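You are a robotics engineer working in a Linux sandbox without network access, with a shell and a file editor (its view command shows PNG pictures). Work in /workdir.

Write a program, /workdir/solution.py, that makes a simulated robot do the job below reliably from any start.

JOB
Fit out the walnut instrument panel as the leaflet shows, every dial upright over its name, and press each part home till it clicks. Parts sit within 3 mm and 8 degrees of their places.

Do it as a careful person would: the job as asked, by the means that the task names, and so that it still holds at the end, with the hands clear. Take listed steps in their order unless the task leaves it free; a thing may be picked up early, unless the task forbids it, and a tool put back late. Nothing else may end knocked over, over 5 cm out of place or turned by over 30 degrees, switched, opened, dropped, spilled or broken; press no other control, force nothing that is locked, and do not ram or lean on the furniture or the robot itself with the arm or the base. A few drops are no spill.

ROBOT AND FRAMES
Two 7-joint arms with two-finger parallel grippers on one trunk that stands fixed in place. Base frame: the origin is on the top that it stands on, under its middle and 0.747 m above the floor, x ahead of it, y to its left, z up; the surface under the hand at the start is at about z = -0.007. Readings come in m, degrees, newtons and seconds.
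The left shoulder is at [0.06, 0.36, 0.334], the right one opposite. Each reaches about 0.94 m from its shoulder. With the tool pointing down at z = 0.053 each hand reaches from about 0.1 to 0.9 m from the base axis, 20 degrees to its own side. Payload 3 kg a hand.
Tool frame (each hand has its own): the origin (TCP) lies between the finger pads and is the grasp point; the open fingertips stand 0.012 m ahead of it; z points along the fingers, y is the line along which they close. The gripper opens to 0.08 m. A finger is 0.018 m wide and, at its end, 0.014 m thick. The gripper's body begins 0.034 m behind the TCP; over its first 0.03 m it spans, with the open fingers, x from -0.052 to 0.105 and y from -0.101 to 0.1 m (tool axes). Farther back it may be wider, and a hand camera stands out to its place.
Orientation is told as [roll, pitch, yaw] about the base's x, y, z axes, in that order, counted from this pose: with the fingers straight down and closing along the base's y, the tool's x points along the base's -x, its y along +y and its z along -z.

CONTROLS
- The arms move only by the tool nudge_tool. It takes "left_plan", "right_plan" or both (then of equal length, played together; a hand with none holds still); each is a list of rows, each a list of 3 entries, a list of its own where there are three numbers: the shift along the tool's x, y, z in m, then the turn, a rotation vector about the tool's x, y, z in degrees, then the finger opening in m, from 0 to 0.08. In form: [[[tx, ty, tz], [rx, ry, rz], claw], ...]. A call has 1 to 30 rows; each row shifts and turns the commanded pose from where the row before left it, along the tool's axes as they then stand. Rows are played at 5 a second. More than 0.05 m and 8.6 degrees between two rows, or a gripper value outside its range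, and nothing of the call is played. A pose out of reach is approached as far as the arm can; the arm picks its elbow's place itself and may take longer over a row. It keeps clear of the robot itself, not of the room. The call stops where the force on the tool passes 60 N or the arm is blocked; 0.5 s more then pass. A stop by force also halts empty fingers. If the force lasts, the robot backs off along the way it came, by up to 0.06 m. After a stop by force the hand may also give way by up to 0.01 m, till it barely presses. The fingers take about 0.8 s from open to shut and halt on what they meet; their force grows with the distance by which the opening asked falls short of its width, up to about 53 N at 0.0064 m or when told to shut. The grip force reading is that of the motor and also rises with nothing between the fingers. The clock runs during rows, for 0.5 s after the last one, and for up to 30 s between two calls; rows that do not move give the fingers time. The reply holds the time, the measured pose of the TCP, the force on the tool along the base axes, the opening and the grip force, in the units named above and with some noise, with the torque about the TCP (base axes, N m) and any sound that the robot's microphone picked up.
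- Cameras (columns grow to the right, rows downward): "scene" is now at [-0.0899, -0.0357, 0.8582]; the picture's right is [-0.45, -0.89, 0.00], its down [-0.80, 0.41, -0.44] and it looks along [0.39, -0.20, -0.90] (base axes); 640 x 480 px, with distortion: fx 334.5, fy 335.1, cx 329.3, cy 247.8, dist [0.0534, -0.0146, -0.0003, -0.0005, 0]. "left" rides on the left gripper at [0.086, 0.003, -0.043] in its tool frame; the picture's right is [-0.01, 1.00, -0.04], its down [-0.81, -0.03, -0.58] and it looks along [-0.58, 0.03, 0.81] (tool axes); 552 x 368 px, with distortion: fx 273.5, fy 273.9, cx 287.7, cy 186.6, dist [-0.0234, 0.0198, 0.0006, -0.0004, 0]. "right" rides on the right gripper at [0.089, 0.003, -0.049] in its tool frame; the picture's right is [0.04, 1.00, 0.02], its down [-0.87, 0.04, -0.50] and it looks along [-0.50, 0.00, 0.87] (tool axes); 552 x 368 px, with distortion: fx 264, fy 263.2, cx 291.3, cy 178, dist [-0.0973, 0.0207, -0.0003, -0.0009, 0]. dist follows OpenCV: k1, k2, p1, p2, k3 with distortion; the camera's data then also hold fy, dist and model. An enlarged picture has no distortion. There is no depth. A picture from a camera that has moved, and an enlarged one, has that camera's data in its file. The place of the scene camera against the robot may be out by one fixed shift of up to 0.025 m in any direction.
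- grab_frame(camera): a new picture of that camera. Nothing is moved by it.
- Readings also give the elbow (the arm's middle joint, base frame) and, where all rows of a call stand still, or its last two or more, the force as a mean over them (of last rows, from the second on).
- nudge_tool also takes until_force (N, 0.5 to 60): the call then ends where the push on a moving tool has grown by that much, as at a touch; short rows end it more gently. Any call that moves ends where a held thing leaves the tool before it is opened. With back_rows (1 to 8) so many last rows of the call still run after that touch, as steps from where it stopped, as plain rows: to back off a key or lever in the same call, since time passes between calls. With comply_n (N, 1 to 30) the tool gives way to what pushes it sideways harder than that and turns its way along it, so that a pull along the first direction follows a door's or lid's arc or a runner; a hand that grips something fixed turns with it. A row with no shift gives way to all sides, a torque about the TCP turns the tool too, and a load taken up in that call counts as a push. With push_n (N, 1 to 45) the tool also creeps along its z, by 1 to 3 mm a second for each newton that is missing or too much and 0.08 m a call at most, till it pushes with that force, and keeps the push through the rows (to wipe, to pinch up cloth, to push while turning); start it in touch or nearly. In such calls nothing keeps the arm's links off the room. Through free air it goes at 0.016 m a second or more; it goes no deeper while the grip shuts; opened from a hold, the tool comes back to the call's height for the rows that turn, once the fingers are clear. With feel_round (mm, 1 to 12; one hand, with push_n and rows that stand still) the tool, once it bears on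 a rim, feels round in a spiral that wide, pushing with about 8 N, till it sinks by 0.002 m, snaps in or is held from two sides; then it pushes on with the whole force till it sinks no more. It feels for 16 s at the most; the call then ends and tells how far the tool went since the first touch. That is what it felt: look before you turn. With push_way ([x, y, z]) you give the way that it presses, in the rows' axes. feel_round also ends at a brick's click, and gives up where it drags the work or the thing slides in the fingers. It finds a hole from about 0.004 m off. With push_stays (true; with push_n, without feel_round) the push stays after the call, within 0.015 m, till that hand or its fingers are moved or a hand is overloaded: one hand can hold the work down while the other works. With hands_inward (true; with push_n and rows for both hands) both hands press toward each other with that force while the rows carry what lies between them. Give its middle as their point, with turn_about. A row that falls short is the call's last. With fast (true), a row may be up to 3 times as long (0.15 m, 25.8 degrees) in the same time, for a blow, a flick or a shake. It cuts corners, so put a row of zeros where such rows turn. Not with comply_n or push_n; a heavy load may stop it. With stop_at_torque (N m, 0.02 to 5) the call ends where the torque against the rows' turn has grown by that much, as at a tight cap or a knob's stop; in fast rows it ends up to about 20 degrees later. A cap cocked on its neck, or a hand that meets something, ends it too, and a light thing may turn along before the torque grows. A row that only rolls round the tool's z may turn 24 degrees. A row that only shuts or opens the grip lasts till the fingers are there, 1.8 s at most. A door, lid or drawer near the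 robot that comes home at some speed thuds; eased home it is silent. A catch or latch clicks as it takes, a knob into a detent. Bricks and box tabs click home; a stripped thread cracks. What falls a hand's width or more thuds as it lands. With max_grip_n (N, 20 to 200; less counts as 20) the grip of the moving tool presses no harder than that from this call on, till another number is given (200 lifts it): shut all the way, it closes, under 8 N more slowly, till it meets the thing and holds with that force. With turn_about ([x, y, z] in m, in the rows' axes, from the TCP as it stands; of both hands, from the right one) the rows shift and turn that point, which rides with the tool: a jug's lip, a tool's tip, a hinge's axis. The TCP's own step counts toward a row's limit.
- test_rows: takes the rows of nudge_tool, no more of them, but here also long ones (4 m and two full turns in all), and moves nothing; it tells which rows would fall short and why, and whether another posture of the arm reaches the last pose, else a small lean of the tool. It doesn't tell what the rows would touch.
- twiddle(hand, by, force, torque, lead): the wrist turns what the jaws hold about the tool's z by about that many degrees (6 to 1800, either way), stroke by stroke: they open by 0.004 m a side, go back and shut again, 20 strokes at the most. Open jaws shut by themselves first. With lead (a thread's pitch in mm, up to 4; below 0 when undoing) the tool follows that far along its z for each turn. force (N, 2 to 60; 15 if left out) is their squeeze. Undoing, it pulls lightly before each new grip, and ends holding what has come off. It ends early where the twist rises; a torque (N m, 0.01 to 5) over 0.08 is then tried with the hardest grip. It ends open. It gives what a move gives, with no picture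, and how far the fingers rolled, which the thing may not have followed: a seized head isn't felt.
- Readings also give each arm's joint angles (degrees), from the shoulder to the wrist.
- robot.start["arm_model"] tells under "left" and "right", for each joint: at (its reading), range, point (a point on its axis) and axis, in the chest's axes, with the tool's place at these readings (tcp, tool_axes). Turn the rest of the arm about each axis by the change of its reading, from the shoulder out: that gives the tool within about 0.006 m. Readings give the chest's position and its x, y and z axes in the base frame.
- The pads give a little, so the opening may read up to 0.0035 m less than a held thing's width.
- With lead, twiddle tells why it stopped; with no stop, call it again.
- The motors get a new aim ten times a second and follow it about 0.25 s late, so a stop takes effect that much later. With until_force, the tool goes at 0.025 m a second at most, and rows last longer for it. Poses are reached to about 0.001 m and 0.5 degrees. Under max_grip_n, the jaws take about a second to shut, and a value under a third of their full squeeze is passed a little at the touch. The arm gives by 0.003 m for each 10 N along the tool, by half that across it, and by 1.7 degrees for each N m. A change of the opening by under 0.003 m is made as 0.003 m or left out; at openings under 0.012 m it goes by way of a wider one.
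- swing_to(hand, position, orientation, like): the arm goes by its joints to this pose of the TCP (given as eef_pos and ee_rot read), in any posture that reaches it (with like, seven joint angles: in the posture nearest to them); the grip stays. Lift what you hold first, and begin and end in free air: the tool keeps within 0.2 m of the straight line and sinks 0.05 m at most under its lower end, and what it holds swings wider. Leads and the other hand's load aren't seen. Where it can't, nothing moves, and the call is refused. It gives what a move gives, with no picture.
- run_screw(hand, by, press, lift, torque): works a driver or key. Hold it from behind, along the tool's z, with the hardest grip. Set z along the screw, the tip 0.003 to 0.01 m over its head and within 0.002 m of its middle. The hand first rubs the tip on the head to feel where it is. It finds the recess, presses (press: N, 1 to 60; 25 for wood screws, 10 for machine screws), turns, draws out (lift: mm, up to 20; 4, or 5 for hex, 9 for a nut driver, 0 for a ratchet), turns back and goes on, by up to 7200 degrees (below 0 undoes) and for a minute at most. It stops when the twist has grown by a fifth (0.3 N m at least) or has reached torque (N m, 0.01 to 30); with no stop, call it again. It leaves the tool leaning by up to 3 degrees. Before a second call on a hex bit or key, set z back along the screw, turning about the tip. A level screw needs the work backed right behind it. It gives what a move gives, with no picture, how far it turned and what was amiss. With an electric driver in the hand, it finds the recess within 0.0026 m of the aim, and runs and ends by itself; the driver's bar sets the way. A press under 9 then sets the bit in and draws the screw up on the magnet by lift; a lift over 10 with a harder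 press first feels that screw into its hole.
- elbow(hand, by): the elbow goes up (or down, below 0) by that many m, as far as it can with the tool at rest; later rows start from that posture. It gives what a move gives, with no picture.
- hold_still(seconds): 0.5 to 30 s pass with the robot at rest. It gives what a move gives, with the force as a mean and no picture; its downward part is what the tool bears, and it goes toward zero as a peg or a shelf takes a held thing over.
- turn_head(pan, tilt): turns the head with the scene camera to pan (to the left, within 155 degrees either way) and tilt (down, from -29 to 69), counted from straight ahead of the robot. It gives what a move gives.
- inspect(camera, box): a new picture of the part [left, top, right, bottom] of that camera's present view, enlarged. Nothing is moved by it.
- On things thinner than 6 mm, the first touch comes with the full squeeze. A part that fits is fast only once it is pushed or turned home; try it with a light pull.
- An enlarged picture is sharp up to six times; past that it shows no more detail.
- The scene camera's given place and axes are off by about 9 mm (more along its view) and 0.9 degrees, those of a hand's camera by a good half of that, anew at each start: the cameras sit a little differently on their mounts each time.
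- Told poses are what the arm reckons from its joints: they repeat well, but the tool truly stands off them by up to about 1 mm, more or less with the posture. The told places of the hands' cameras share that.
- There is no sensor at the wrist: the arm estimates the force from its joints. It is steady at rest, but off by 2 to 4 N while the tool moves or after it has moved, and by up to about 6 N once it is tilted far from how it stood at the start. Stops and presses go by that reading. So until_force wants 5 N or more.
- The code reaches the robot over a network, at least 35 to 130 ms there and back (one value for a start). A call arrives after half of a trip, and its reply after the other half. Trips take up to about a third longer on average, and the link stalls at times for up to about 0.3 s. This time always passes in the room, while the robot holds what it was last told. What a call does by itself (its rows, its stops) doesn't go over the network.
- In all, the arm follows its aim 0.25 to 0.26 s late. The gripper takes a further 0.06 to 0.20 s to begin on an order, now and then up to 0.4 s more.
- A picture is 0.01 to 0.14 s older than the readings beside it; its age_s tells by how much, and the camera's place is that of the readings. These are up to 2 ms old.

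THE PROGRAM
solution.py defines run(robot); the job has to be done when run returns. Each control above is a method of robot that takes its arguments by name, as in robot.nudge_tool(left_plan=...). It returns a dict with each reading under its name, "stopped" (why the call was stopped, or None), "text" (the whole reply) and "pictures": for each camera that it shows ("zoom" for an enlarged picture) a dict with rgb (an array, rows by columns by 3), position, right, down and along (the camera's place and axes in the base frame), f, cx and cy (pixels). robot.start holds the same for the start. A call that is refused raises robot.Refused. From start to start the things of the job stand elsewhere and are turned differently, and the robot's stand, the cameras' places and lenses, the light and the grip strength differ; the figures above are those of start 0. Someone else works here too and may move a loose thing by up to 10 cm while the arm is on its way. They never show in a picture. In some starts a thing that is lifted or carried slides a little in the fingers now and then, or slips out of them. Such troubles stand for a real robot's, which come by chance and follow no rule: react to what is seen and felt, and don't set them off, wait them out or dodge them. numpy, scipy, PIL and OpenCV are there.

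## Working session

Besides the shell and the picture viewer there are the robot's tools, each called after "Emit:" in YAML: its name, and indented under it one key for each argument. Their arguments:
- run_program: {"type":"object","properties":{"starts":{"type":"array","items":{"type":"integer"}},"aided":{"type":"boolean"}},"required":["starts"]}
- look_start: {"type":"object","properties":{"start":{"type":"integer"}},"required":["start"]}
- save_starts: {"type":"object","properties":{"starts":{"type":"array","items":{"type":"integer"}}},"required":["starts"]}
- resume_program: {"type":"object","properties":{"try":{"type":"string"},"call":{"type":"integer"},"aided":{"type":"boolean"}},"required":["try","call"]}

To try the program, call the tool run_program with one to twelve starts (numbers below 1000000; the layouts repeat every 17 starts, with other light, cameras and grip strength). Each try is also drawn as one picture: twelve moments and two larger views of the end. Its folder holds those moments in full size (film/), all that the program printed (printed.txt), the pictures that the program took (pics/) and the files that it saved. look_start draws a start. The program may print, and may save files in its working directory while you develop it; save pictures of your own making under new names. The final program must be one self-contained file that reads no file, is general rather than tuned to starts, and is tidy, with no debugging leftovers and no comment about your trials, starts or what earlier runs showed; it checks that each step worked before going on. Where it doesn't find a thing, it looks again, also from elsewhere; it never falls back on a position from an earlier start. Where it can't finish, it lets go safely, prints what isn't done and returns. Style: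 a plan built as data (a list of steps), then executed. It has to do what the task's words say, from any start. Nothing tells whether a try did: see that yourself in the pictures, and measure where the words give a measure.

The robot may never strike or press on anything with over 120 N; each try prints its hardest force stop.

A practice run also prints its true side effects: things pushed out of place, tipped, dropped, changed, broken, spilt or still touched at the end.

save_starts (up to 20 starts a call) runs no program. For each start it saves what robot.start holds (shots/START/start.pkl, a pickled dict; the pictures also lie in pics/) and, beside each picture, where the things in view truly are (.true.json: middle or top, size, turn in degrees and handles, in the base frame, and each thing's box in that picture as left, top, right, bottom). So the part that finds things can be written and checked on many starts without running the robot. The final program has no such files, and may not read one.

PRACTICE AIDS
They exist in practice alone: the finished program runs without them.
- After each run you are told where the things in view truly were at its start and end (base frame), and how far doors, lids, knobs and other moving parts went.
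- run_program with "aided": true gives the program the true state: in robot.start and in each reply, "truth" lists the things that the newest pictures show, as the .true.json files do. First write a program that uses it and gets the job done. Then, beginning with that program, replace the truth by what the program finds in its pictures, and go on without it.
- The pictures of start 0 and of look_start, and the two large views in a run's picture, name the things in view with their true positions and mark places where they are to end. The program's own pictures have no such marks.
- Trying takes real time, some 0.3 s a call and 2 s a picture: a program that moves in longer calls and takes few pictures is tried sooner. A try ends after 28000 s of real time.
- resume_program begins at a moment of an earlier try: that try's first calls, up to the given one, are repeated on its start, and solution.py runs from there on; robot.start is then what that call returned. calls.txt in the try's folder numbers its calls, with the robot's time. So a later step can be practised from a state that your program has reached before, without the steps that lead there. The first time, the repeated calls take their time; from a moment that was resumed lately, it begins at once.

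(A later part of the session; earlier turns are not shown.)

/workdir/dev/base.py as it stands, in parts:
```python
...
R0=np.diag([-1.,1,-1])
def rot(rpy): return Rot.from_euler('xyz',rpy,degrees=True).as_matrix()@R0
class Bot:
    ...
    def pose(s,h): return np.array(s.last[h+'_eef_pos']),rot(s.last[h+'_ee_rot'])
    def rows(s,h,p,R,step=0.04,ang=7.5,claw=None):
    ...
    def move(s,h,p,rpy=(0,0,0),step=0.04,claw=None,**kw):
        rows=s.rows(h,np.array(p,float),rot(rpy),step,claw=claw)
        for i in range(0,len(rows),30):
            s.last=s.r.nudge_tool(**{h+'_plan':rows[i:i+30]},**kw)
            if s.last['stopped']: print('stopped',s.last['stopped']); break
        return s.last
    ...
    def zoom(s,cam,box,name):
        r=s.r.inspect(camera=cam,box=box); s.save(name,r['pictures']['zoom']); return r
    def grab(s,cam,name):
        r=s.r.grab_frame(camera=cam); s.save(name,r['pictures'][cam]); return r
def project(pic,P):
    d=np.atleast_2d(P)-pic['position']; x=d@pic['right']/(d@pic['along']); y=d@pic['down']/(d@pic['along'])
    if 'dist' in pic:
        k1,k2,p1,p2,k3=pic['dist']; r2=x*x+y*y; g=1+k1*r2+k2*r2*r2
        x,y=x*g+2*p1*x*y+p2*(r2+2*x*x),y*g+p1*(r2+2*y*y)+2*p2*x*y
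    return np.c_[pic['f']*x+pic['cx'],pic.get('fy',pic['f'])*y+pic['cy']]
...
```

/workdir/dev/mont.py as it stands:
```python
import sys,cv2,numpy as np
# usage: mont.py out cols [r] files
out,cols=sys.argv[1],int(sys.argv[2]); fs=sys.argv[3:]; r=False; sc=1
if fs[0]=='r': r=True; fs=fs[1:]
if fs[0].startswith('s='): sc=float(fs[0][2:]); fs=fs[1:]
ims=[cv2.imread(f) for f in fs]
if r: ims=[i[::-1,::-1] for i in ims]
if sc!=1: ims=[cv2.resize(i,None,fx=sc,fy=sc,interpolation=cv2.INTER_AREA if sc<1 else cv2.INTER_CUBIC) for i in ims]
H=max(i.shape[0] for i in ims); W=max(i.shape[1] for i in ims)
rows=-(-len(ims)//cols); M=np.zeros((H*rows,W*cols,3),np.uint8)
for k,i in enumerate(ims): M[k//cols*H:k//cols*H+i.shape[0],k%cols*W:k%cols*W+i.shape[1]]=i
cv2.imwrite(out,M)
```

```bash
cd /workdir; python3 -c "
import pickle,json,numpy as np,glob
for i in [2,19,36,53,16,33,50,67]:
    T=json.load(open(f'shots/{i}/pics/000_scene.true.json'))['things']
    d=pickle.load(open(f'shots/{i}/start.pkl','rb'))
    print(i,d['left_eef_pos'],d['pictures']['scene']['position'],T[1]['size'],[(t['name'][:5],*t['centre'][:2],t['yaw']) for t in T[:2]+T[6:8]+T[12:14]])
names={}
for f in glob.glob('shots/*/pics/*.true.json'):
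    T=json.load(open(f))['things']
    s=[t['size'][0] for t in T if 'gauge' in t['name'] or 'clock' in t['name']]
    for t in T:
        names.setdefault(t['name'],[]).append(np.array(t['size'])/(s[0]/0.06 if s else np.nan))
        if t['tilt'] and 'scene' in f: print(f,t['name'],t['tilt'],t['foot_top_z'])
for k,v in names.items(): print(k,len(v),np.nanmean(v,0).round(5),np.nanstd(v,0).round(4))
"
```

```text
2 [0.4465, 0.3233, 0.3123] [ 0.036  -0.0347  1.0681] [0.054, 0.054, 0.037] [('cream', 0.537, 0.379, 19.0), ('fuel ', 0.318, 0.433, -60.0), ('green', 0.325, -0.323, -152.0), ('red w', 0.362, -0.327, 54.0), ('black', 0.431, -0.242, -91.0), ('red d', 0.431, -0.293, -107.0)]
19 [0.4945, 0.2879, 0.2727] [0.009  0.7413 0.6473] [0.054, 0.054, 0.037] [('cream', 0.537, 0.379, 19.0), ('fuel ', 0.318, 0.434, -60.0), ('green', 0.325, -0.322, -152.0), ('red w', 0.362, -0.327, 54.0), ('black', 0.431, -0.242, -91.0), ('red d', 0.431, -0.293, -107.0)]
36 [0.4416, 0.3909, 0.3213] [-0.1065  0.6797  1.1906] [0.054, 0.054, 0.037] [('cream', 0.537, 0.379, 19.0), ('fuel ', 0.318, 0.434, -60.0), ('green', 0.325, -0.322, -152.0), ('red w', 0.362, -0.327, 54.0), ('black', 0.431, -0.242, -91.0), ('red d', 0.431, -0.293, -107.0)]
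53 [0.4496, 0.2825, 0.3142] [ 0.0116 -0.0101  1.0371] [0.054, 0.054, 0.037] [('cream', 0.537, 0.379, 19.0), ('fuel ', 0.318, 0.434, -60.0), ('green', 0.325, -0.322, -152.0), ('red w', 0.362, -0.327, 54.0), ('black', 0.431, -0.242, -91.0), ('red d', 0.431, -0.293, -107.0)]
16 [0.6412, 0.131, 0.3603] [-0.0149 -0.7352  0.8804] [0.06, 0.06, 0.041] [('cream', 0.514, 0.173, -15.0), ('fuel ', 0.476, 0.014, -83.0), ('green', 0.243, -0.526, 6.0), ('red w', 0.228, -0.618, 110.0), ('black', 0.34, -0.485, -78.0), ('red d', 0.452, -0.42, -79.0)]
33 [0.5547, 0.0727, 0.3188] [ 0.0468 -0.8676  0.8228] [0.06, 0.06, 0.041] [('cream', 0.514, 0.173, -15.0), ('fuel ', 0.476, 0.014, -83.0), ('green', 0.243, -0.526, 6.0), ('red w', 0.228, -0.618, 110.0), ('black', 0.34, -0.485, -78.0), ('red d', 0.452, -0.42, -79.0)]
50 [0.6134, 0.0761, 0.2955] [-0.1286 -1.1186  0.3883] [0.06, 0.06, 0.041] [('cream', 0.514, 0.173, -15.0), ('fuel ', 0.476, 0.014, -83.0), ('red w', 0.228, -0.618, 110.0), ('blue ', 0.236, -0.572, -130.0), ('red d', 0.452, -0.42, -79.0), ('black', 0.299, -0.652, -91.0)]
67 [0.5563, 0.0632, 0.3444] [-0.2683 -1.12    0.9248] [0.06, 0.06, 0.041] [('cream', 0.514, 0.173, -15.0), ('fuel ', 0.476, 0.014, -83.0), ('blue ', 0.236, -0.572, -130.0), ('yello', 0.187, -0.611, 125.0), ('black', 0.299, -0.652, -91.0), ('black', 0.388, -0.575, -110.0)]
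shots/11/pics/000_scene.true.json cream choke pull 2 [0.004, 0.051]
shots/11/pics/000_scene.true.json red warning jewel 3 [0.004, 0.037]
shots/13/pics/000_scene.true.json cream choke pull 4 [-0.003, 0.049]
shots/30/pics/000_scene.true.json cream choke pull 4 [-0.003, 0.049]
shots/47/pics/000_scene.true.json cream choke pull 4 [-0.003, 0.049]
shots/45/pics/000_scene.true.json cream choke pull 1 [0.004, 0.051]
shots/45/pics/000_scene.true.json red warning jewel 3 [0.004, 0.037]
shots/28/pics/000_scene.true.json cream choke pull 1 [0.004, 0.051]
shots/28/pics/000_scene.true.json red warning jewel 3 [0.004, 0.037]
fuel gauge 153 [0.06    0.06    0.04114] [0.     0.     0.0003]
dash clock 147 [0.06    0.06    0.05793] [0.     0.     0.0002]
water gauge 156 [0.06    0.06    0.04548] [0.     0.     0.0003]
volt gauge 162 [0.06    0.06    0.05372] [0.     0.     0.0004]
green warning jewel 339 [0.01855 0.01855 0.03506] [0.0003 0.0003 0.0003]
red warning jewel 171 [0.01856 0.01856 0.03506] [0.0003 0.0003 0.0003]
blue warning jewel 171 [0.01856 0.01856 0.03506] [0.0003 0.0003 0.0003]
yellow warning jewel 171 [0.01856 0.01856 0.03506] [0.0003 0.0003 0.0003]
orange warning jewel 171 [0.01856 0.01856 0.03506] [0.0003 0.0003 0.0003]
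black dash rocker 507 [0.02378 0.03506 0.03404] [0.0003 0.0003 0.0003]
red dash rocker 171 [0.02379 0.03506 0.03404] [0.0003 0.0003 0.0003]
chrome choke ferrule 60 [0.02269 0.02269 0.02775] [0.0004 0.0004 0.0003]
fluted dash knob 39 [0.02683 0.02683 0.01844] [0.0003 0.0003 0.0003]
oil gauge 153 [0.06    0.06    0.04966] [0.     0.     0.0003]
cream choke pull 165 [0.02282 0.02282 0.04967] [0.0004 0.0004 0.0003]
```

```bash
cd /workdir; cat dev/base.py > solution.py; cat >> solution.py <<'EOF'
def run(robot):
    b=Bot(robot)
    for h in ('left','right'):
        p,_=b.pose(h); b.move(h,[p[0],p[1],0.42])
    order=['left','right'] if b.pose('left')[0][1]+b.pose('right')[0][1]<0 else ['right','left']
    T=[]
    for h in order:
        b.move(h,[0.42,0.36 if h=='left' else -0.36,0.47],(0,25,0))
    for h in order:
        T.append(b.grab(h,'home_'+h).get('truth'))
    for h,sg in (('left',1),('right',-1)):
        for k,y in enumerate((0.6,0.3,0.05)):
            b.move(h,[0.45,sg*y,0.40],(0,25,0))
            T.append(b.grab(h,f'{h}{k}').get('truth'))
        b.move(h,[0.42,0.36*sg,0.47],(0,25,0))
    json.dump(T,open('truth.json','w'))
EOF
```

```text
(no output)
```

Emit:
run_program:
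  starts: [0,16,11,7]
  aided: true

```text
start 0: the program ran to its end; ended at 28 s after 20 calls; force stops 0; side effects: none; picture: runs/007_start0/film.png
truly, at the start (base frame, m): cream choke pull middle [0.475, 0.138, 0.028], turned 159.0 degrees; fuel gauge middle [0.318, 0.177, 0.015], turned -110.0 degrees; oil gauge middle [0.593, 0.035, 0.019], turned -87.0 degrees; dash clock middle [0.297, 0.074, 0.024], turned -97.0 degrees; water gauge middle [0.204, 0.147, 0.017], turned -79.0 degrees; volt gauge middle [0.401, 0.073, 0.021], turned -81.0 degrees; green warning jewel middle [0.216, -0.576, 0.02], turned 33.0 degrees; red warning jewel middle [0.162, -0.656, 0.02], turned 128.0 degrees; blue warning jewel middle [0.126, -0.632, 0.02], turned 149.0 degrees; yellow warning jewel middle [0.181, -0.552, 0.02], turned 151.0 degrees; orange warning jewel middle [0.153, -0.592, 0.02], turned 110.0 degrees; green warning jewel middle [0.189, -0.616, 0.02], turned 2.0 degrees; black dash rocker middle [0.308, -0.573, 0.011], turned -66.0 degrees; red dash rocker middle [0.324, -0.623, 0.011], turned 102.0 degrees; black dash rocker middle [0.324, -0.675, 0.011], turned 67.0 degrees; black dash rocker middle [0.532, -0.488, 0.011], turned -149.0 degrees
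truly, at the end (base frame, m): cream choke pull middle [0.475, 0.138, 0.028], turned 159.0 degrees; fuel gauge middle [0.318, 0.177, 0.015], turned -110.0 degrees; oil gauge middle [0.593, 0.035, 0.019], turned -87.0 degrees; dash clock middle [0.297, 0.074, 0.024], turned -97.0 degrees; water gauge middle [0.204, 0.147, 0.017], turned -79.0 degrees; volt gauge middle [0.401, 0.073, 0.021], turned -81.0 degrees; green warning jewel middle [0.216, -0.576, 0.02], turned 33.0 degrees; red warning jewel middle [0.162, -0.656, 0.02], turned 128.0 degrees; blue warning jewel middle [0.126, -0.632, 0.02], turned 149.0 degrees; yellow warning jewel middle [0.181, -0.552, 0.02], turned 151.0 degrees; orange warning jewel middle [0.153, -0.592, 0.02], turned 110.0 degrees; green warning jewel middle [0.189, -0.616, 0.02], turned 2.0 degrees; black dash rocker middle [0.308, -0.573, 0.011], turned -66.0 degrees; red dash rocker middle [0.324, -0.623, 0.011], turned 102.0 degrees; black dash rocker middle [0.324, -0.675, 0.011], turned 67.0 degrees; black dash rocker middle [0.532, -0.488, 0.011], turned -149.0 degrees

start 16: the program ran to its end; ended at 26 s after 20 calls; force stops 0; side effects: none; picture: runs/007_start16/film.png
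truly, at the start (base frame, m): cream choke pull middle [0.514, 0.173, 0.032], turned -15.0 degrees; fuel gauge middle [0.476, 0.014, 0.02], turned -83.0 degrees; oil gauge middle [0.254, 0.173, 0.024], turned -105.0 degrees; dash clock middle [0.252, 0.085, 0.028], turned -83.0 degrees; water gauge middle [0.378, 0.194, 0.022], turned -91.0 degrees; volt gauge middle [0.387, 0.068, 0.026], turned -75.0 degrees; green warning jewel middle [0.243, -0.526, 0.025], turned 6.0 degrees; red warning jewel middle [0.228, -0.618, 0.025], turned 110.0 degrees; blue warning jewel middle [0.236, -0.572, 0.025], turned -130.0 degrees; yellow warning jewel middle [0.187, -0.611, 0.025], turned 125.0 degrees; orange warning jewel middle [0.195, -0.565, 0.025], turned 55.0 degrees; green warning jewel middle [0.177, -0.515, 0.025], turned -167.0 degrees; black dash rocker middle [0.34, -0.485, 0.016], turned -78.0 degrees; red dash rocker middle [0.452, -0.42, 0.016], turned -79.0 degrees; black dash rocker middle [0.299, -0.652, 0.016], turned -91.0 degrees; black dash rocker middle [0.388, -0.575, 0.016], turned -110.0 degrees
truly, at the end (base frame, m): cream choke pull middle [0.514, 0.173, 0.032], turned -15.0 degrees; fuel gauge middle [0.476, 0.014, 0.02], turned -83.0 degrees; oil gauge middle [0.254, 0.173, 0.024], turned -105.0 degrees; dash clock middle [0.252, 0.085, 0.028], turned -83.0 degrees; water gauge middle [0.378, 0.194, 0.022], turned -91.0 degrees; volt gauge middle [0.387, 0.068, 0.026], turned -75.0 degrees; green warning jewel middle [0.243, -0.526, 0.025], turned 6.0 degrees; red warning jewel middle [0.228, -0.618, 0.025], turned 110.0 degrees; blue warning jewel middle [0.236, -0.572, 0.025], turned -130.0 degrees; yellow warning jewel middle [0.187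, -0.611, 0.025], turned 125.0 degrees; orange warning jewel middle [0.195, -0.565, 0.025], turned 55.0 degrees; green warning jewel middle [0.177, -0.515, 0.025], turned -167.0 degrees; black dash rocker middle [0.34, -0.485, 0.016], turned -78.0 degrees; red dash rocker middle [0.452, -0.42, 0.016], turned -79.0 degrees; black dash rocker middle [0.299, -0.652, 0.016], turned -91.0 degrees; black dash rocker middle [0.388, -0.575, 0.016], turned -110.0 degrees

start 11: the program ran to its end; ended at 31 s after 20 calls; force stops 0; side effects: none; picture: runs/007_start11/film.png
truly, at the start (base frame, m): cream choke pull middle [0.611, -0.031, 0.028], turned 34.0 degrees; fuel gauge middle [0.467, 0.028, 0.016], turned -49.0 degrees; oil gauge middle [0.42, 0.126, 0.02], turned -85.0 degrees; dash clock middle [0.205, 0.01, 0.024], turned -76.0 degrees; water gauge middle [0.253, 0.088, 0.018], turned -112.0 degrees; volt gauge middle [0.382, 0.003, 0.022], turned -52.0 degrees; green warning jewel middle [0.226, -0.659, 0.021], turned 173.0 degrees; red warning jewel middle [0.179, -0.609, 0.021], turned -158.0 degrees; blue warning jewel middle [0.169, -0.648, 0.021], turned -178.0 degrees; yellow warning jewel middle [0.252, -0.694, 0.021], turned 79.0 degrees; orange warning jewel middle [0.196, -0.682, 0.021], turned -74.0 degrees; green warning jewel middle [0.222, -0.717, 0.021], turned -152.0 degrees; black dash rocker middle [0.338, -0.57, 0.013], turned -109.0 degrees; red dash rocker middle [0.418, -0.572, 0.013], turned -102.0 degrees; black dash rocker middle [0.404, -0.698, 0.013], turned -109.0 degrees; black dash rocker middle [0.48, -0.59, 0.013], turned -78.0 degrees
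truly, at the end (base frame, m): cream choke pull middle [0.611, -0.031, 0.028], turned 34.0 degrees; fuel gauge middle [0.467, 0.028, 0.016], turned -49.0 degrees; oil gauge middle [0.42, 0.126, 0.02], turned -85.0 degrees; dash clock middle [0.205, 0.01, 0.024], turned -76.0 degrees; water gauge middle [0.253, 0.088, 0.018], turned -112.0 degrees; volt gauge middle [0.382, 0.003, 0.022], turned -52.0 degrees; green warning jewel middle [0.226, -0.659, 0.021], turned 173.0 degrees; red warning jewel middle [0.179, -0.609, 0.021], turned -158.0 degrees; blue warning jewel middle [0.169, -0.648, 0.021], turned -178.0 degrees; yellow warning jewel middle [0.252, -0.694, 0.021], turned 79.0 degrees; orange warning jewel middle [0.196, -0.682, 0.021], turned -74.0 degrees; green warning jewel middle [0.222, -0.717, 0.021], turned -152.0 degrees; black dash rocker middle [0.338, -0.57, 0.013], turned -109.0 degrees; red dash rocker middle [0.418, -0.572, 0.013], turned -102.0 degrees; black dash rocker middle [0.404, -0.698, 0.013], turned -109.0 degrees; black dash rocker middle [0.48, -0.59, 0.013], turned -78.0 degrees

start 7: the program ran to its end; ended at 26 s after 20 calls; force stops 0; side effects: none; picture: runs/007_start7/film.png
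truly, at the start (base frame, m): cream choke pull middle [0.278, 0.401, 0.025], turned -165.0 degrees; fuel gauge middle [0.362, 0.419, 0.013], turned -58.0 degrees; oil gauge middle [0.582, 0.354, 0.017], turned -120.0 degrees; dash clock middle [0.196, 0.316, 0.021], turned -86.0 degrees; water gauge middle [0.477, 0.316, 0.015], turned -97.0 degrees; volt gauge middle [0.376, 0.289, 0.019], turned -49.0 degrees; green warning jewel middle [0.344, -0.298, 0.018], turned -80.0 degrees; red warning jewel middle [0.343, -0.343, 0.018], turned -93.0 degrees; blue warning jewel middle [0.342, -0.389, 0.018], turned 0.0 degrees; yellow warning jewel middle [0.383, -0.344, 0.018], turned -180.0 degrees; orange warning jewel middle [0.382, -0.39, 0.018], turned -39.0 degrees; green warning jewel middle [0.384, -0.299, 0.018], turned -115.0 degrees; black dash rocker middle [0.464, -0.428, 0.01], turned 91.0 degrees; red dash rocker middle [0.44, -0.264, 0.01], turned 100.0 degrees; black dash rocker middle [0.458, -0.343, 0.01], turned -48.0 degrees; black dash rocker middle [0.506, -0.24, 0.01], turned -78.0 degrees
truly, at the end (base frame, m): cream choke pull middle [0.278, 0.401, 0.025], turned -165.0 degrees; fuel gauge middle [0.362, 0.419, 0.013], turned -58.0 degrees; oil gauge middle [0.582, 0.354, 0.017], turned -120.0 degrees; dash clock middle [0.196, 0.316, 0.021], turned -86.0 degrees; water gauge middle [0.477, 0.316, 0.015], turned -97.0 degrees; volt gauge middle [0.376, 0.289, 0.019], turned -49.0 degrees; green warning jewel middle [0.344, -0.298, 0.018], turned -80.0 degrees; red warning jewel middle [0.343, -0.343, 0.018], turned -93.0 degrees; blue warning jewel middle [0.342, -0.389, 0.018], turned 0.0 degrees; yellow warning jewel middle [0.383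, -0.344, 0.018], turned -180.0 degrees; orange warning jewel middle [0.382, -0.39, 0.018], turned -39.0 degrees; green warning jewel middle [0.384, -0.299, 0.018], turned -115.0 degrees; black dash rocker middle [0.464, -0.428, 0.01], turned 91.0 degrees; red dash rocker middle [0.44, -0.264, 0.01], turned 100.0 degrees; black dash rocker middle [0.458, -0.343, 0.01], turned -48.0 degrees; black dash rocker middle [0.506, -0.24, 0.01], turned -78.0 degrees
```

```bash
cd /workdir; python3 dev/mont.py v/a.png 3 r $(for s in 0 16 11 7; do echo runs/007_start$s/{left1,right2,right0}.png; done)
```

```text
(no output)
```

View /workdir/v/a.png

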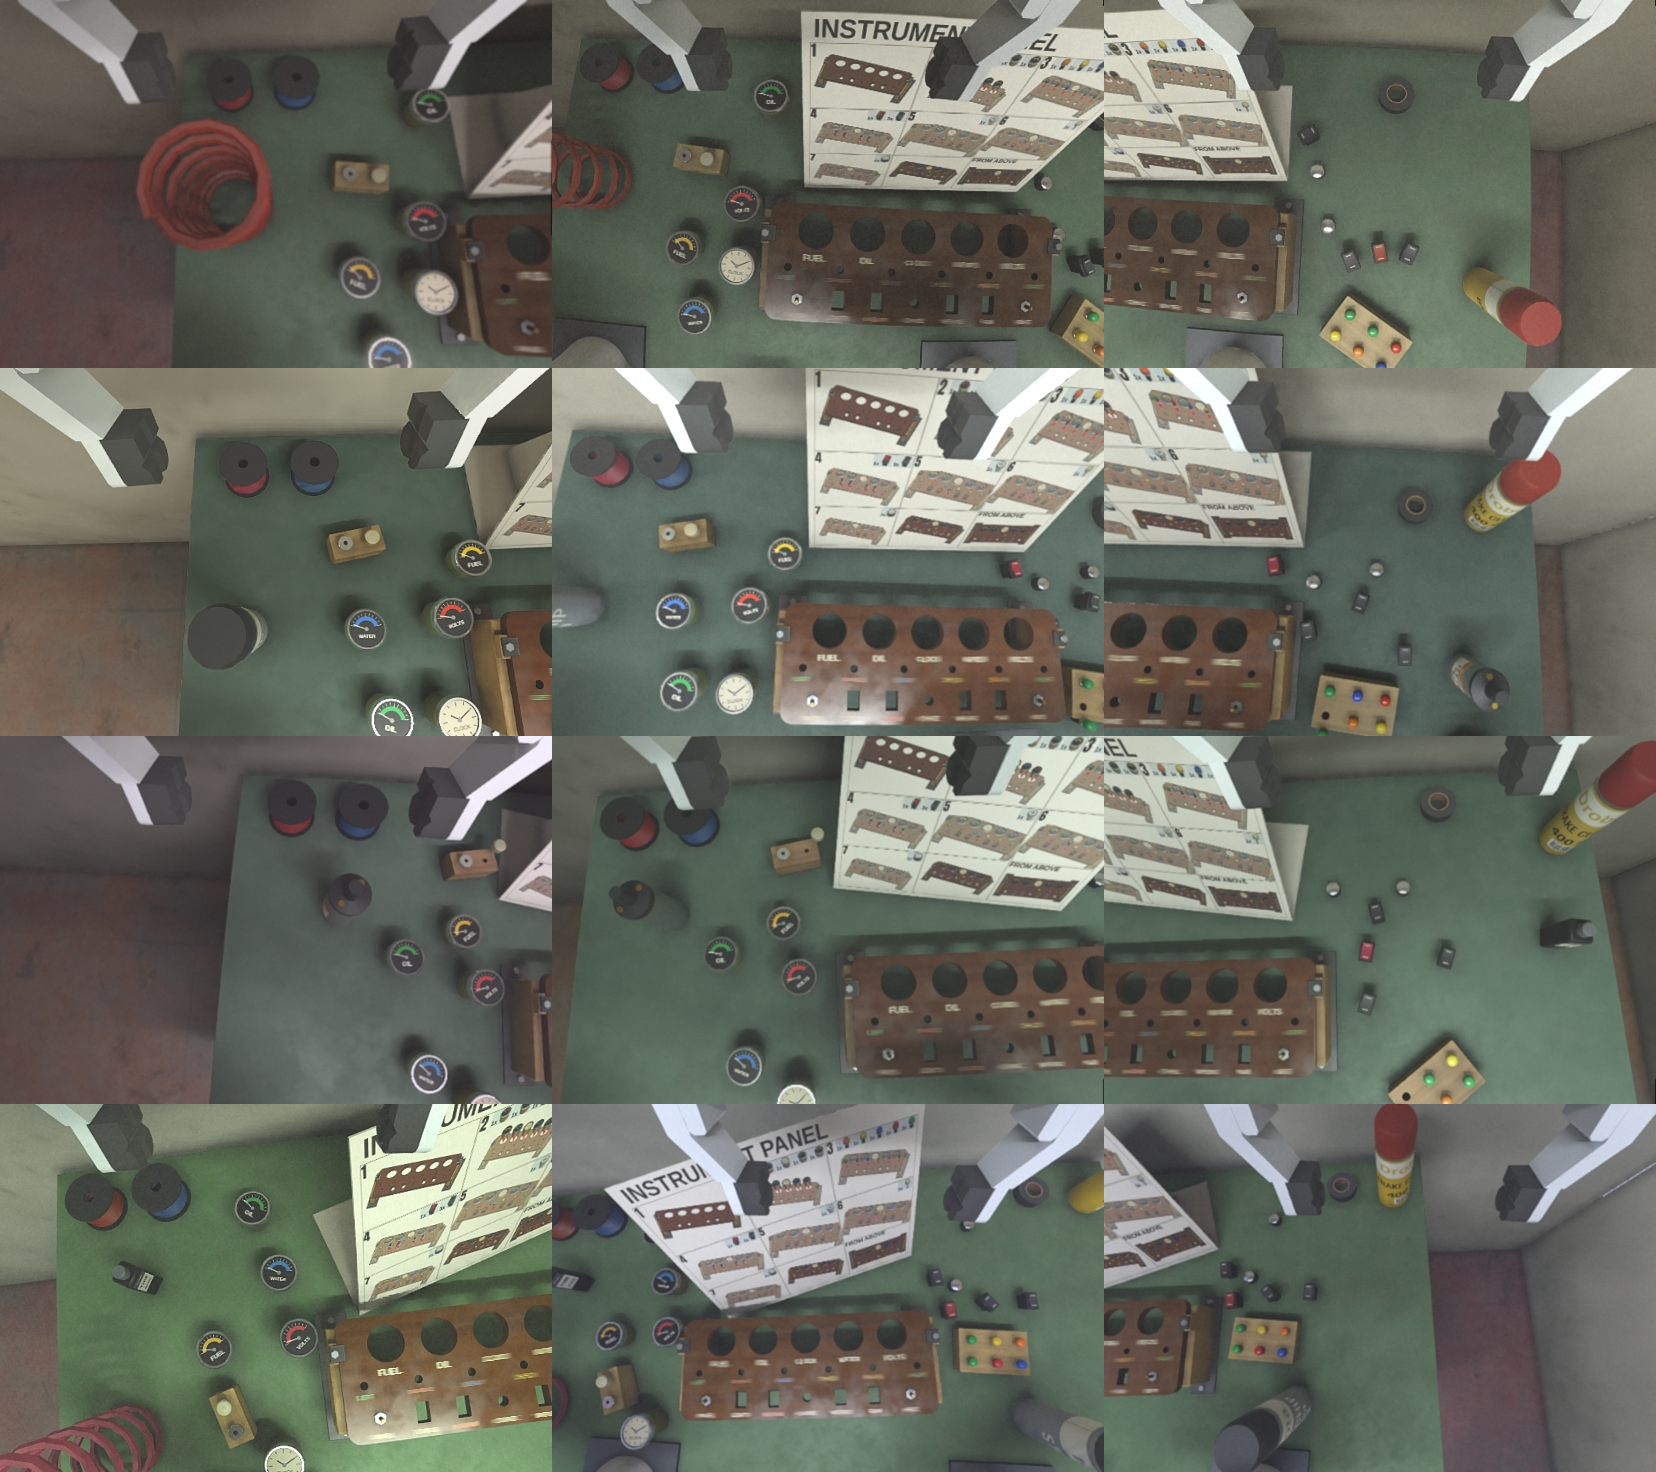

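```bash
cd /workdir
cat dev/base.py > solution.py; cat >> solution.py <<'EOF'
def run(robot):
    import time
    b=Bot(robot)
    for h in ('left','right'):
        p,_=b.pose(h); b.move(h,[p[0],p[1],0.42])
    b.move('left',[0.42,0.36,0.47])
    b.move('right',[0.42,-0.36,0.42])
    h='right'
    def show(t): print(t,b.last['time'],b.last[h+'_eef_pos'],b.last[h+'_ee_rot'],b.last[h+'_contact_force'],b.last[h+'_joint angles'])
    b.move(h,[0.38,-0.3,0.2]); show('m')
    for i in range(3):
        b.last=robot.nudge_tool(right_plan=[[[0,0,0],[0,0,0],0.08]]*2); show('z')
    for i in range(6):
        b.last=robot.nudge_tool(right_plan=[[[0.0003 if i<3 else -0.0003,0,0],[0,0,0],0.08]]); show('s')
    for tgt in ([0.33,-0.2,0.15],[0.35,-0.1,0.15]):
        for i in range(3):
            b.move(h,tgt,(0,0,30)); show('it')
    b.move(h,[0.38,-0.3,0.2]); show('m')
    def test(h,pts,yaw=0):
        p,R=b.pose(h); rows=[[[0,0,0],[0,0,-yaw],0.08]]; R=rot((0,0,yaw))
        for q in pts:
            rows.append([(R.T@(np.array(q)-p)).tolist(),[0,0,0],0.08]); p=np.array(q)
        t=time.time(); r=robot.test_rows(**{h+'_plan':rows}); print(h,pts[-1],yaw,round(time.time()-t,1),{k:v for k,v in r.items() if k not in('truth','pictures','text')})
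    for x in (0.36,0.33,0.30,0.27,0.24,0.21):
        test('right',[[x,-0.34,0.14],[x,-0.34,0.08]])
    test('right',[[0.27,-0.34,0.14],[0.27,-0.34,0.08]],90)
    test('right',[[0.27,-0.34,0.14],[0.27,-0.34,0.08]],-90)
    for y in (-0.38,-0.41,-0.44):
        test('left',[[0.27,y,0.14],[0.27,y,0.08]])
    b.move(h,[0.27,-0.34,0.14]); show('near'); print(b.last['text'])
    b.grab('scene','s')
EOF
```

```text
(no output)
```

Emit:
run_program:
  starts: [0]
  aided: true

```text
start 0: the program ran to its end; ended at 27 s after 34 calls; force stops 0; side effects: none; picture: runs/008_start0/film.png
truly, at the start (base frame, m): cream choke pull middle [0.475, 0.138, 0.028], turned 159.0 degrees; fuel gauge middle [0.318, 0.177, 0.015], turned -110.0 degrees; oil gauge middle [0.593, 0.035, 0.019], turned -87.0 degrees; dash clock middle [0.297, 0.074, 0.024], turned -97.0 degrees; water gauge middle [0.204, 0.147, 0.017], turned -79.0 degrees; volt gauge middle [0.401, 0.073, 0.021], turned -81.0 degrees; green warning jewel middle [0.216, -0.576, 0.02], turned 33.0 degrees; red warning jewel middle [0.162, -0.656, 0.02], turned 128.0 degrees; blue warning jewel middle [0.126, -0.632, 0.02], turned 149.0 degrees; yellow warning jewel middle [0.181, -0.552, 0.02], turned 151.0 degrees; orange warning jewel middle [0.153, -0.592, 0.02], turned 110.0 degrees; green warning jewel middle [0.189, -0.616, 0.02], turned 2.0 degrees; black dash rocker middle [0.308, -0.573, 0.011], turned -66.0 degrees; red dash rocker middle [0.324, -0.623, 0.011], turned 102.0 degrees; black dash rocker middle [0.324, -0.675, 0.011], turned 67.0 degrees; black dash rocker middle [0.532, -0.488, 0.011], turned -149.0 degrees
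truly, at the end (base frame, m): cream choke pull middle [0.475, 0.138, 0.028], turned 159.0 degrees; fuel gauge middle [0.318, 0.177, 0.015], turned -110.0 degrees; oil gauge middle [0.593, 0.035, 0.019], turned -87.0 degrees; dash clock middle [0.297, 0.074, 0.024], turned -97.0 degrees; water gauge middle [0.204, 0.147, 0.017], turned -79.0 degrees; volt gauge middle [0.401, 0.073, 0.021], turned -81.0 degrees; black dash rocker middle [0.308, -0.573, 0.011], turned -66.0 degrees; red dash rocker middle [0.324, -0.623, 0.011], turned 102.0 degrees; black dash rocker middle [0.324, -0.675, 0.011], turned 67.0 degrees; chrome choke ferrule middle [0.48, 0.181, 0.032], turned -57.0 degrees; fluted dash knob middle [0.366, -0.529, 0.003], turned -54.0 degrees; fluted dash knob middle [0.466, -0.505, 0.003], turned -80.0 degrees; panel leaflet middle [0.538, -0.237, 0.125], turned -89.0 degrees; road spring middle [0.438, 0.368, 0.121], turned 122.0 degrees; jewel block middle [0.171, -0.604, 0.008], turned -124.0 degrees
0.0] degrees about the base axes)"}
right [0.21, -0.34, 0.08] 0 0.1 {'stopped': None, 'right hand would fall short': "row 2, 3 (row 2: the arm would meet the robot's body; short by 0.11 m and 0.0 degrees; no clear posture reaches the last pose from here; it does with the tool turned by [0.0, 30.0, 0.0] degrees about the base axes)"}
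right [0.27, -0.34, 0.08] 90 0.2 {'stopped': None, 'right hand would fall short': "row 2, 3 (row 2: the arm would meet the robot's body; short by 0.058 m and 0.0 degrees; another posture of the arm reaches the last pose)"}
right [0.27, -0.34, 0.08] -90 0.2 {'stopped': None, 'right hand would fall short': "row 2, 3 (row 2: the arm would meet the robot's body; short by 0.058 m and 0.0 degrees; another posture of the arm reaches the last pose)"}
left [0.27, -0.38, 0.08] 0 0.3 {'stopped': None, 'left hand would fall short': 'row 2, 3 (row 2: the arm would meet the other arm; short by 0.397 m and 0.0 degrees; no clear posture reaches the last pose from here)'}
left [0.27, -0.41, 0.08] 0 0.4 {'stopped': None, 'left hand would fall short': 'row 2, 3 (row 2: the arm would meet the other arm; short by 0.427 m and 0.0 degrees; no clear posture reaches the last pose from here)'}
left [0.27, -0.44, 0.08] 0 0.3 {'stopped': None, 'left hand would fall short': 'row 2, 3 (row 2: the arm would meet the other arm; short by 0.456 m and 0.0 degrees; no clear posture reaches the last pose from here)'}
near 26.5 [0.3189, -0.3215, 0.167] [0.0, 0.0, -0.5] [-0.1, 1.1, -0.2] [-43.6, -71.3, 72.7, 173.7, 70.7, 73.3, -36.9]
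time: 26.5
left_eef_pos: [0.4197, 0.3598, 0.4697]
left_ee_rot: [0.0, 0.0, 0.0]
left_contact_force: [0.0, 0.1, 0.0]
left_wrist_torque: [0.08, 0.18, -0.08]
left_grip_width: 0.08
left_grip_force: 0.1
left_joint angles: [20.3, -37.6, -14.8, 132.4, -9.0, 84.4, 9.4]
left_elbow: [-0.0539, 0.4251, 0.633]
right_eef_pos: [0.3189, -0.3215, 0.167]
right_ee_rot: [0.0, 0.0, -0.5]
right_contact_force: [-0.1, 1.1, -0.2]
right_wrist_torque: [0.02, -0.1, -0.01]
right_grip_width: 0.08
right_grip_force: 0.1
right_joint angles: [-43.6, -71.3, 72.7, 173.7, 70.7, 73.3, -36.9]
right_elbow: [-0.0968, -0.1019, 0.4579]
right hand out of reach, approached as far as the arm can: row 3 (row 3: the arm would meet the robot's body; short by 0.026 m and 0.0 degrees)
right joints allow a turn about the tool's z of: [0.0, -170.0]
chest position: [-0.0001, -0.0001, 0.334]
chest axes: [[1.0, -0.0001, 0.0], [0.0001, 1.0, 0.0], [0.0, 0.0, 1.0]]
head pan, tilt: [-27.0, 63.9]
```

```bash
cd /workdir; cd $(ls -d runs/* | tail -1); head -29 printed.txt
```

```text
m 9.7 [0.3813, -0.3, 0.1999] [0.0, 0.0, 0.0] [-0.3, -0.9, 0.8] [-50.6, -58.5, 68.7, 162.3, 60.2, 66.2, -32.5]
z 10.7 [0.3813, -0.3001, 0.2003] [0.0, 0.0, 0.0] [-0.2, -1.0, 0.6] [-50.6, -58.5, 68.6, 162.3, 60.2, 66.2, -32.6]
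z 11.7 [0.3813, -0.3, 0.2003] [0.0, 0.0, 0.0] [-0.2, -0.9, 0.7] [-50.6, -58.5, 68.6, 162.3, 60.2, 66.2, -32.5]
z 12.6 [0.3813, -0.3, 0.2003] [0.0, 0.0, 0.0] [-0.2, -0.9, 0.7] [-50.6, -58.5, 68.6, 162.3, 60.2, 66.2, -32.5]
s 13.4 [0.3803, -0.2996, 0.2004] [0.0, 0.0, 0.0] [-0.3, -1.2, 0.6] [-50.3, -58.6, 68.5, 162.4, 60.2, 66.3, -32.4]
s 14.1 [0.3804, -0.2997, 0.2005] [0.0, 0.0, 0.0] [-0.4, -1.3, 0.5] [-50.4, -58.6, 68.5, 162.4, 60.2, 66.3, -32.4]
s 14.9 [0.3803, -0.2997, 0.2004] [0.0, 0.0, 0.0] [-0.3, -1.1, 0.6] [-50.4, -58.6, 68.5, 162.4, 60.2, 66.3, -32.4]
s 15.6 [0.3803, -0.2997, 0.2004] [0.0, 0.0, 0.0] [-0.3, -1.2, 0.5] [-50.4, -58.6, 68.5, 162.4, 60.2, 66.3, -32.4]
s 16.4 [0.3803, -0.2997, 0.2004] [0.0, 0.0, 0.0] [-0.3, -1.2, 0.6] [-50.3, -58.6, 68.5, 162.4, 60.2, 66.3, -32.4]
s 17.1 [0.3803, -0.2997, 0.2004] [0.0, 0.0, 0.0] [-0.3, -1.2, 0.6] [-50.3, -58.6, 68.5, 162.4, 60.2, 66.3, -32.4]
it 18.6 [0.3297, -0.2, 0.1496] [-0.2, -0.3, 30.2] [0.6, -0.6, -0.7] [-32.3, -56.3, 78.9, 165.5, 70.3, 59.9, -46.1]
it 19.4 [0.3309, -0.2009, 0.1496] [0.3, -0.1, 30.1] [0.5, -0.4, -0.3] [-33.0, -55.9, 78.7, 165.2, 70.1, 60.1, -46.5]
it 20.2 [0.3303, -0.199, 0.1508] [0.1, 0.2, 29.9] [0.1, -0.8, -1.1] [-32.8, -56.1, 78.6, 165.0, 69.6, 60.4, -45.6]
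it 21.3 [0.3501, -0.1001, 0.15] [0.0, 0.3, 29.8] [-0.5, -1.2, 0.9] [-37.9, -55.2, 87.2, 151.7, 69.3, 61.3, -34.9]
it 22.1 [0.3498, -0.1005, 0.15] [0.0, -0.4, 30.2] [-0.9, -1.1, 0.6] [-37.4, -55.1, 87.1, 152.2, 69.9, 60.6, -35.5]
it 22.8 [0.3505, -0.0996, 0.1499] [-0.1, -0.3, 30.2] [-1.0, -0.8, 0.6] [-37.6, -55.1, 87.2, 151.9, 69.8, 60.6, -35.3]
m 24.7 [0.3785, -0.3002, 0.2002] [-0.1, 0.4, 0.0] [-1.3, 1.2, -0.2] [-50.1, -58.4, 68.3, 162.5, 59.7, 66.4, -32.2]
right [0.36, -0.34, 0.08] 0 0.3 {'stopped': None, 'every row is in reach': ''}
right [0.33, -0.34, 0.08] 0 0.1 {'stopped': None, 'every row is in reach': ''}
right [0.3, -0.34, 0.08] 0 0.1 {'stopped': None, 'right hand would fall short': "row 2, 3 (row 2: the arm would meet the robot's body; short by 0.03 m and 0.0 degrees; another posture of the arm reaches the last pose)"}
right [0.27, -0.34, 0.08] 0 0.1 {'stopped': None, 'right hand would fall short': "row 2, 3 (row 2: the arm would meet the robot's body; short by 0.058 m and 0.0 degrees; no clear posture reaches the last pose from here; it does with the tool turned by [-15.0, 0.0, 0.0] degrees about the base axes)"}
right [0.24, -0.34, 0.08] 0 0.1 {'stopped': None, 'right hand would fall short': "row 2, 3 (row 2: the arm would meet the robot's body; short by 0.084 m and 0.0 degrees; no clear posture reaches the last pose from here; it does with the tool turned by [0.0, 15.0, 0.0] degrees about the base axes)"}
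right [0.21, -0.34, 0.08] 0 0.1 {'stopped': None, 'right hand would fall short': "row 2, 3 (row 2: the arm would meet the robot's body; short by 0.11 m and 0.0 degrees; no clear posture reaches the last pose from here; it does with the tool turned by [0.0, 30.0, 0.0] degrees about the base axes)"}
right [0.27, -0.34, 0.08] 90 0.2 {'stopped': None, 'right hand would fall short': "row 2, 3 (row 2: the arm would meet the robot's body; short by 0.058 m and 0.0 degrees; another posture of the arm reaches the last pose)"}
right [0.27, -0.34, 0.08] -90 0.2 {'stopped': None, 'right hand would fall short': "row 2, 3 (row 2: the arm would meet the robot's body; short by 0.058 m and 0.0 degrees; another posture of the arm reaches the last pose)"}
left [0.27, -0.38, 0.08] 0 0.3 {'stopped': None, 'left hand would fall short': 'row 2, 3 (row 2: the arm would meet the other arm; short by 0.397 m and 0.0 degrees; no clear posture reaches the last pose from here)'}
left [0.27, -0.41, 0.08] 0 0.4 {'stopped': None, 'left hand would fall short': 'row 2, 3 (row 2: the arm would meet the other arm; short by 0.427 m and 0.0 degrees; no clear posture reaches the last pose from here)'}
left [0.27, -0.44, 0.08] 0 0.3 {'stopped': None, 'left hand would fall short': 'row 2, 3 (row 2: the arm would meet the other arm; short by 0.456 m and 0.0 degrees; no clear posture reaches the last pose from here)'}
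near 26.5 [0.3189, -0.3215, 0.167] [0.0, 0.0, -0.5] [-0.1, 1.1, -0.2] [-43.6, -71.3, 72.7, 173.7, 70.7, 73.3, -36.9]
```

```bash
cd /workdir; cat dev/base.py > solution.py; cat >> solution.py <<'EOF'
def run(robot):
    b=Bot(robot)
    b.move('left',[0.2,0.75,0.42])
    h='right'
    k=0
    C=np.array([0.335,0.02,0.05])
    for yaw,pitch,roll,dy,dist in [(0,30,0,0,0.33),(0,30,0,0.12,0.22),(0,30,0,-0.12,0.22),(60,20,0,0.1,0.28),(-60,20,0,-0.1,0.28),(0,-5,0,0.1,0.22),(0,0,0,-0.1,0.22),(45,0,0,0.1,0.26),(-40,0,0,-0.1,0.26)]:
        R=rot((roll,pitch,yaw)); al=R@np.array([-0.55,0,0.835]); cam=C+[0,dy,0]-al*dist
        b.move(h,cam-R@[0.087,0,-0.046],(roll,pitch,yaw))
        b.last=robot.nudge_tool(right_plan=[[[0,0,0],[0,0,0],0.08]]*2)
        info={q:b.last[q] for q in ('right_eef_pos','right_ee_rot','right_joint angles')}
        json.dump(info,open(f'c{k}.json','w'))
        b.grab(h,f'c{k}')
        for j,box in enumerate(([60,60,290,215],[270,60,500,215],[60,170,290,325],[270,170,500,325])): b.zoom(h,box,f'c{k}_{j}')
        k+=1
    b.move(h,[0.33,0.0,0.2])
    cmd=np.array([0.33,0,0.2])
    def show(t): print(t,((np.array(b.last[h+'_eef_pos'])-cmd)*1000).round(1),b.last[h+'_ee_rot'],b.last[h+'_contact_force'])
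    show('0')
    for d,n,rep in [((1,0,0),1,4),((0,0.5,0),1,6),((0,-2,0),1,3),((0,0,-10),1,3),((0,0,1),10,3),((0,0,-2),10,2),((0,0,0),10,1)]:
        for i in range(rep):
            dd=np.array(d)/1000
            b.last=robot.nudge_tool(right_plan=[[(R0@dd).tolist(),[0,0,0],0.08]]*n); cmd=cmd+dd*n; show(f'{d}x{n}')
EOF
```

```text
(no output)
```

Emit:
run_program:
  starts: [2]
  aided: true

```text
start 2: the program ran to its end; ended at 73 s after 87 calls; force stops 0; side effects: none; picture: runs/009_start2/film.png
truly, at the start (base frame, m): cream choke pull middle [0.537, 0.379, 0.027], turned 19.0 degrees; fuel gauge middle [0.318, 0.433, 0.016], turned -60.0 degrees; oil gauge middle [0.204, 0.362, 0.02], turned -64.0 degrees; dash clock middle [0.216, 0.291, 0.023], turned -72.0 degrees; water gauge middle [0.463, 0.321, 0.018], turned -100.0 degrees; volt gauge middle [0.34, 0.331, 0.021], turned -87.0 degrees; green warning jewel middle [0.325, -0.323, 0.021], turned -152.0 degrees; red warning jewel middle [0.362, -0.327, 0.021], turned 54.0 degrees; blue warning jewel middle [0.367, -0.285, 0.021], turned 19.0 degrees; yellow warning jewel middle [0.33, -0.281, 0.021], turned -29.0 degrees; orange warning jewel middle [0.358, -0.368, 0.021], turned -35.0 degrees; green warning jewel middle [0.321, -0.364, 0.021], turned -143.0 degrees; black dash rocker middle [0.431, -0.242, 0.013], turned -91.0 degrees; red dash rocker middle [0.431, -0.293, 0.013], turned -107.0 degrees; black dash rocker middle [0.422, -0.362, 0.013], turned -61.0 degrees; black dash rocker middle [0.522, -0.253, 0.013], turned -118.0 degrees
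truly, at the end (base frame, m): cream choke pull middle [0.537, 0.379, 0.027], turned 19.0 degrees; fuel gauge middle [0.318, 0.433, 0.016], turned -60.0 degrees; oil gauge middle [0.204, 0.362, 0.02], turned -64.0 degrees; dash clock middle [0.216, 0.291, 0.023], turned -72.0 degrees; water gauge middle [0.463, 0.321, 0.018], turned -100.0 degrees; volt gauge middle [0.34, 0.331, 0.021], turned -87.0 degrees; black dash rocker middle [0.431, -0.242, 0.013], turned -91.0 degrees; red dash rocker middle [0.431, -0.293, 0.013], turned -107.0 degrees; black dash rocker middle [0.522, -0.253, 0.013], turned -118.0 degrees; chrome choke ferrule middle [0.536, 0.416, 0.03], turned -115.0 degrees; fluted dash knob middle [0.511, -0.296, 0.006], turned -107.0 degrees; fluted dash knob middle [0.53, -0.353, 0.006], turned -98.0 degrees; panel leaflet middle [0.586, 0.013, 0.136], turned -88.0 degrees
0 [ 0.3  0.3 -0.4] [0.0, 0.1, 0.1] [0.3, 0.5, 0.7]
(1, 0, 0)x1 [ 0.3  0.6 -0.6] [-0.1, 0.1, 0.0] [-0.4, 0.6, 0.3]
(1, 0, 0)x1 [ 0.4  0.8 -0.6] [-0.1, 0.1, 0.0] [0.0, 1.1, -0.2]
(1, 0, 0)x1 [ 0.3  0.3 -0.6] [0.0, 0.1, 0.0] [0.9, 0.0, -0.2]
(1, 0, 0)x1 [-0.3  0.6 -0.7] [-0.1, 0.1, 0.0] [0.3, -0.3, 0.2]
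(0, 0.5, 0)x1 [-0.3  0.1 -0.7] [0.0, 0.1, 0.0] [0.3, -0.3, 0.2]
(0, 0.5, 0)x1 [-0.3 -0.4 -0.7] [0.0, 0.1, 0.0] [0.3, -0.4, 0.2]
(0, 0.5, 0)x1 [-0.5  0.  -0.8] [-0.1, 0.1, 0.0] [0.2, 0.0, 0.7]
(0, 0.5, 0)x1 [ 0.2  0.4 -0.8] [-0.1, 0.1, 0.0] [0.3, -0.5, 1.3]
(0, 0.5, 0)x1 [ 0.2 -0.1 -0.8] [0.0, 0.1, 0.0] [0.4, -0.4, 1.4]
(0, 0.5, 0)x1 [ 0.   0.3 -0.5] [-0.1, 0.1, 0.0] [0.9, -0.9, 1.6]
(0, -2, 0)x1 [ 0.5  0.1 -0.9] [0.0, 0.1, 0.0] [0.3, -0.6, 1.2]
(0, -2, 0)x1 [-0.1  0.2 -0.8] [0.0, 0.1, 0.0] [0.7, -0.4, -0.2]
(0, -2, 0)x1 [ 0.5  0.2 -0.8] [0.0, 0.1, 0.0] [1.5, -0.4, 0.4]
(0, 0, -10)x1 [-0.5  0.6 -0.1] [-0.1, 0.1, 0.0] [1.7, -1.3, 0.8]
(0, 0, -10)x1 [ 0.2  0.3 -0.8] [-0.1, 0.1, 0.0] [0.3, -1.5, -0.1]
(0, 0, -10)x1 [ 0.4  0.6 -0.7] [-0.1, 0.1, 0.0] [0.9, 0.1, 1.2]
(0, 0, 1)x10 [ 0.3  0.5 -0.2] [0.0, 0.1, 0.0] [0.9, -0.5, 1.0]
(0, 0, 1)x10 [ 0.1  0.4 -0.5] [0.0, 0.1, 0.0] [0.7, -0.2, 0.7]
(0, 0, 1)x10 [ 0.   0.5 -0.4] [0.0, 0.1, 0.0] [2.2, -0.9, -0.3]
(0, 0, -2)x10 [ 0.4  0.9 -0.1] [-0.1, 0.1, 0.0] [1.4, -0.7, 1.1]
(0, 0, -2)x10 [ 0.2  0.1 -0.4] [0.0, 0.1, 0.0] [0.6, -0.7, 2.4]
(0, 0, 0)x10 [ 0.2  0.2 -0.2] [0.0, 0.1, 0.0] [0.6, -0.7, 2.4]
```

```bash
cd /workdir
cat > dev/t1.py <<'EOF'
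import sys; sys.path.insert(0,'/workdir/dev')
from base import *
def ortho(pic,x0,x1,y0,y1,z,res):
    xs=np.arange(x1,x0,-res); ys=np.arange(y1,y0,-res)
    X,Y=np.meshgrid(xs,ys,indexing='ij')
    uv=project(pic,np.c_[X.ravel(),Y.ravel(),np.full(X.size,z)]).reshape(*X.shape,2).astype('f4')
    return cv2.remap(pic['rgb'],uv[...,0],uv[...,1],cv2.INTER_LINEAR)
out=0
for j in range(4):
    p=pickle.load(open(f'runs/009_start2/c0_{j}.pkl','rb'))
    o=ortho(p,0.2,0.46,-0.26,0.3,0.05,0.00035); out=np.maximum(out,o)
cv2.imwrite('v/a.png',out[...,::-1])
EOF
python3 dev/t1.py
```

```text
(no output)
```

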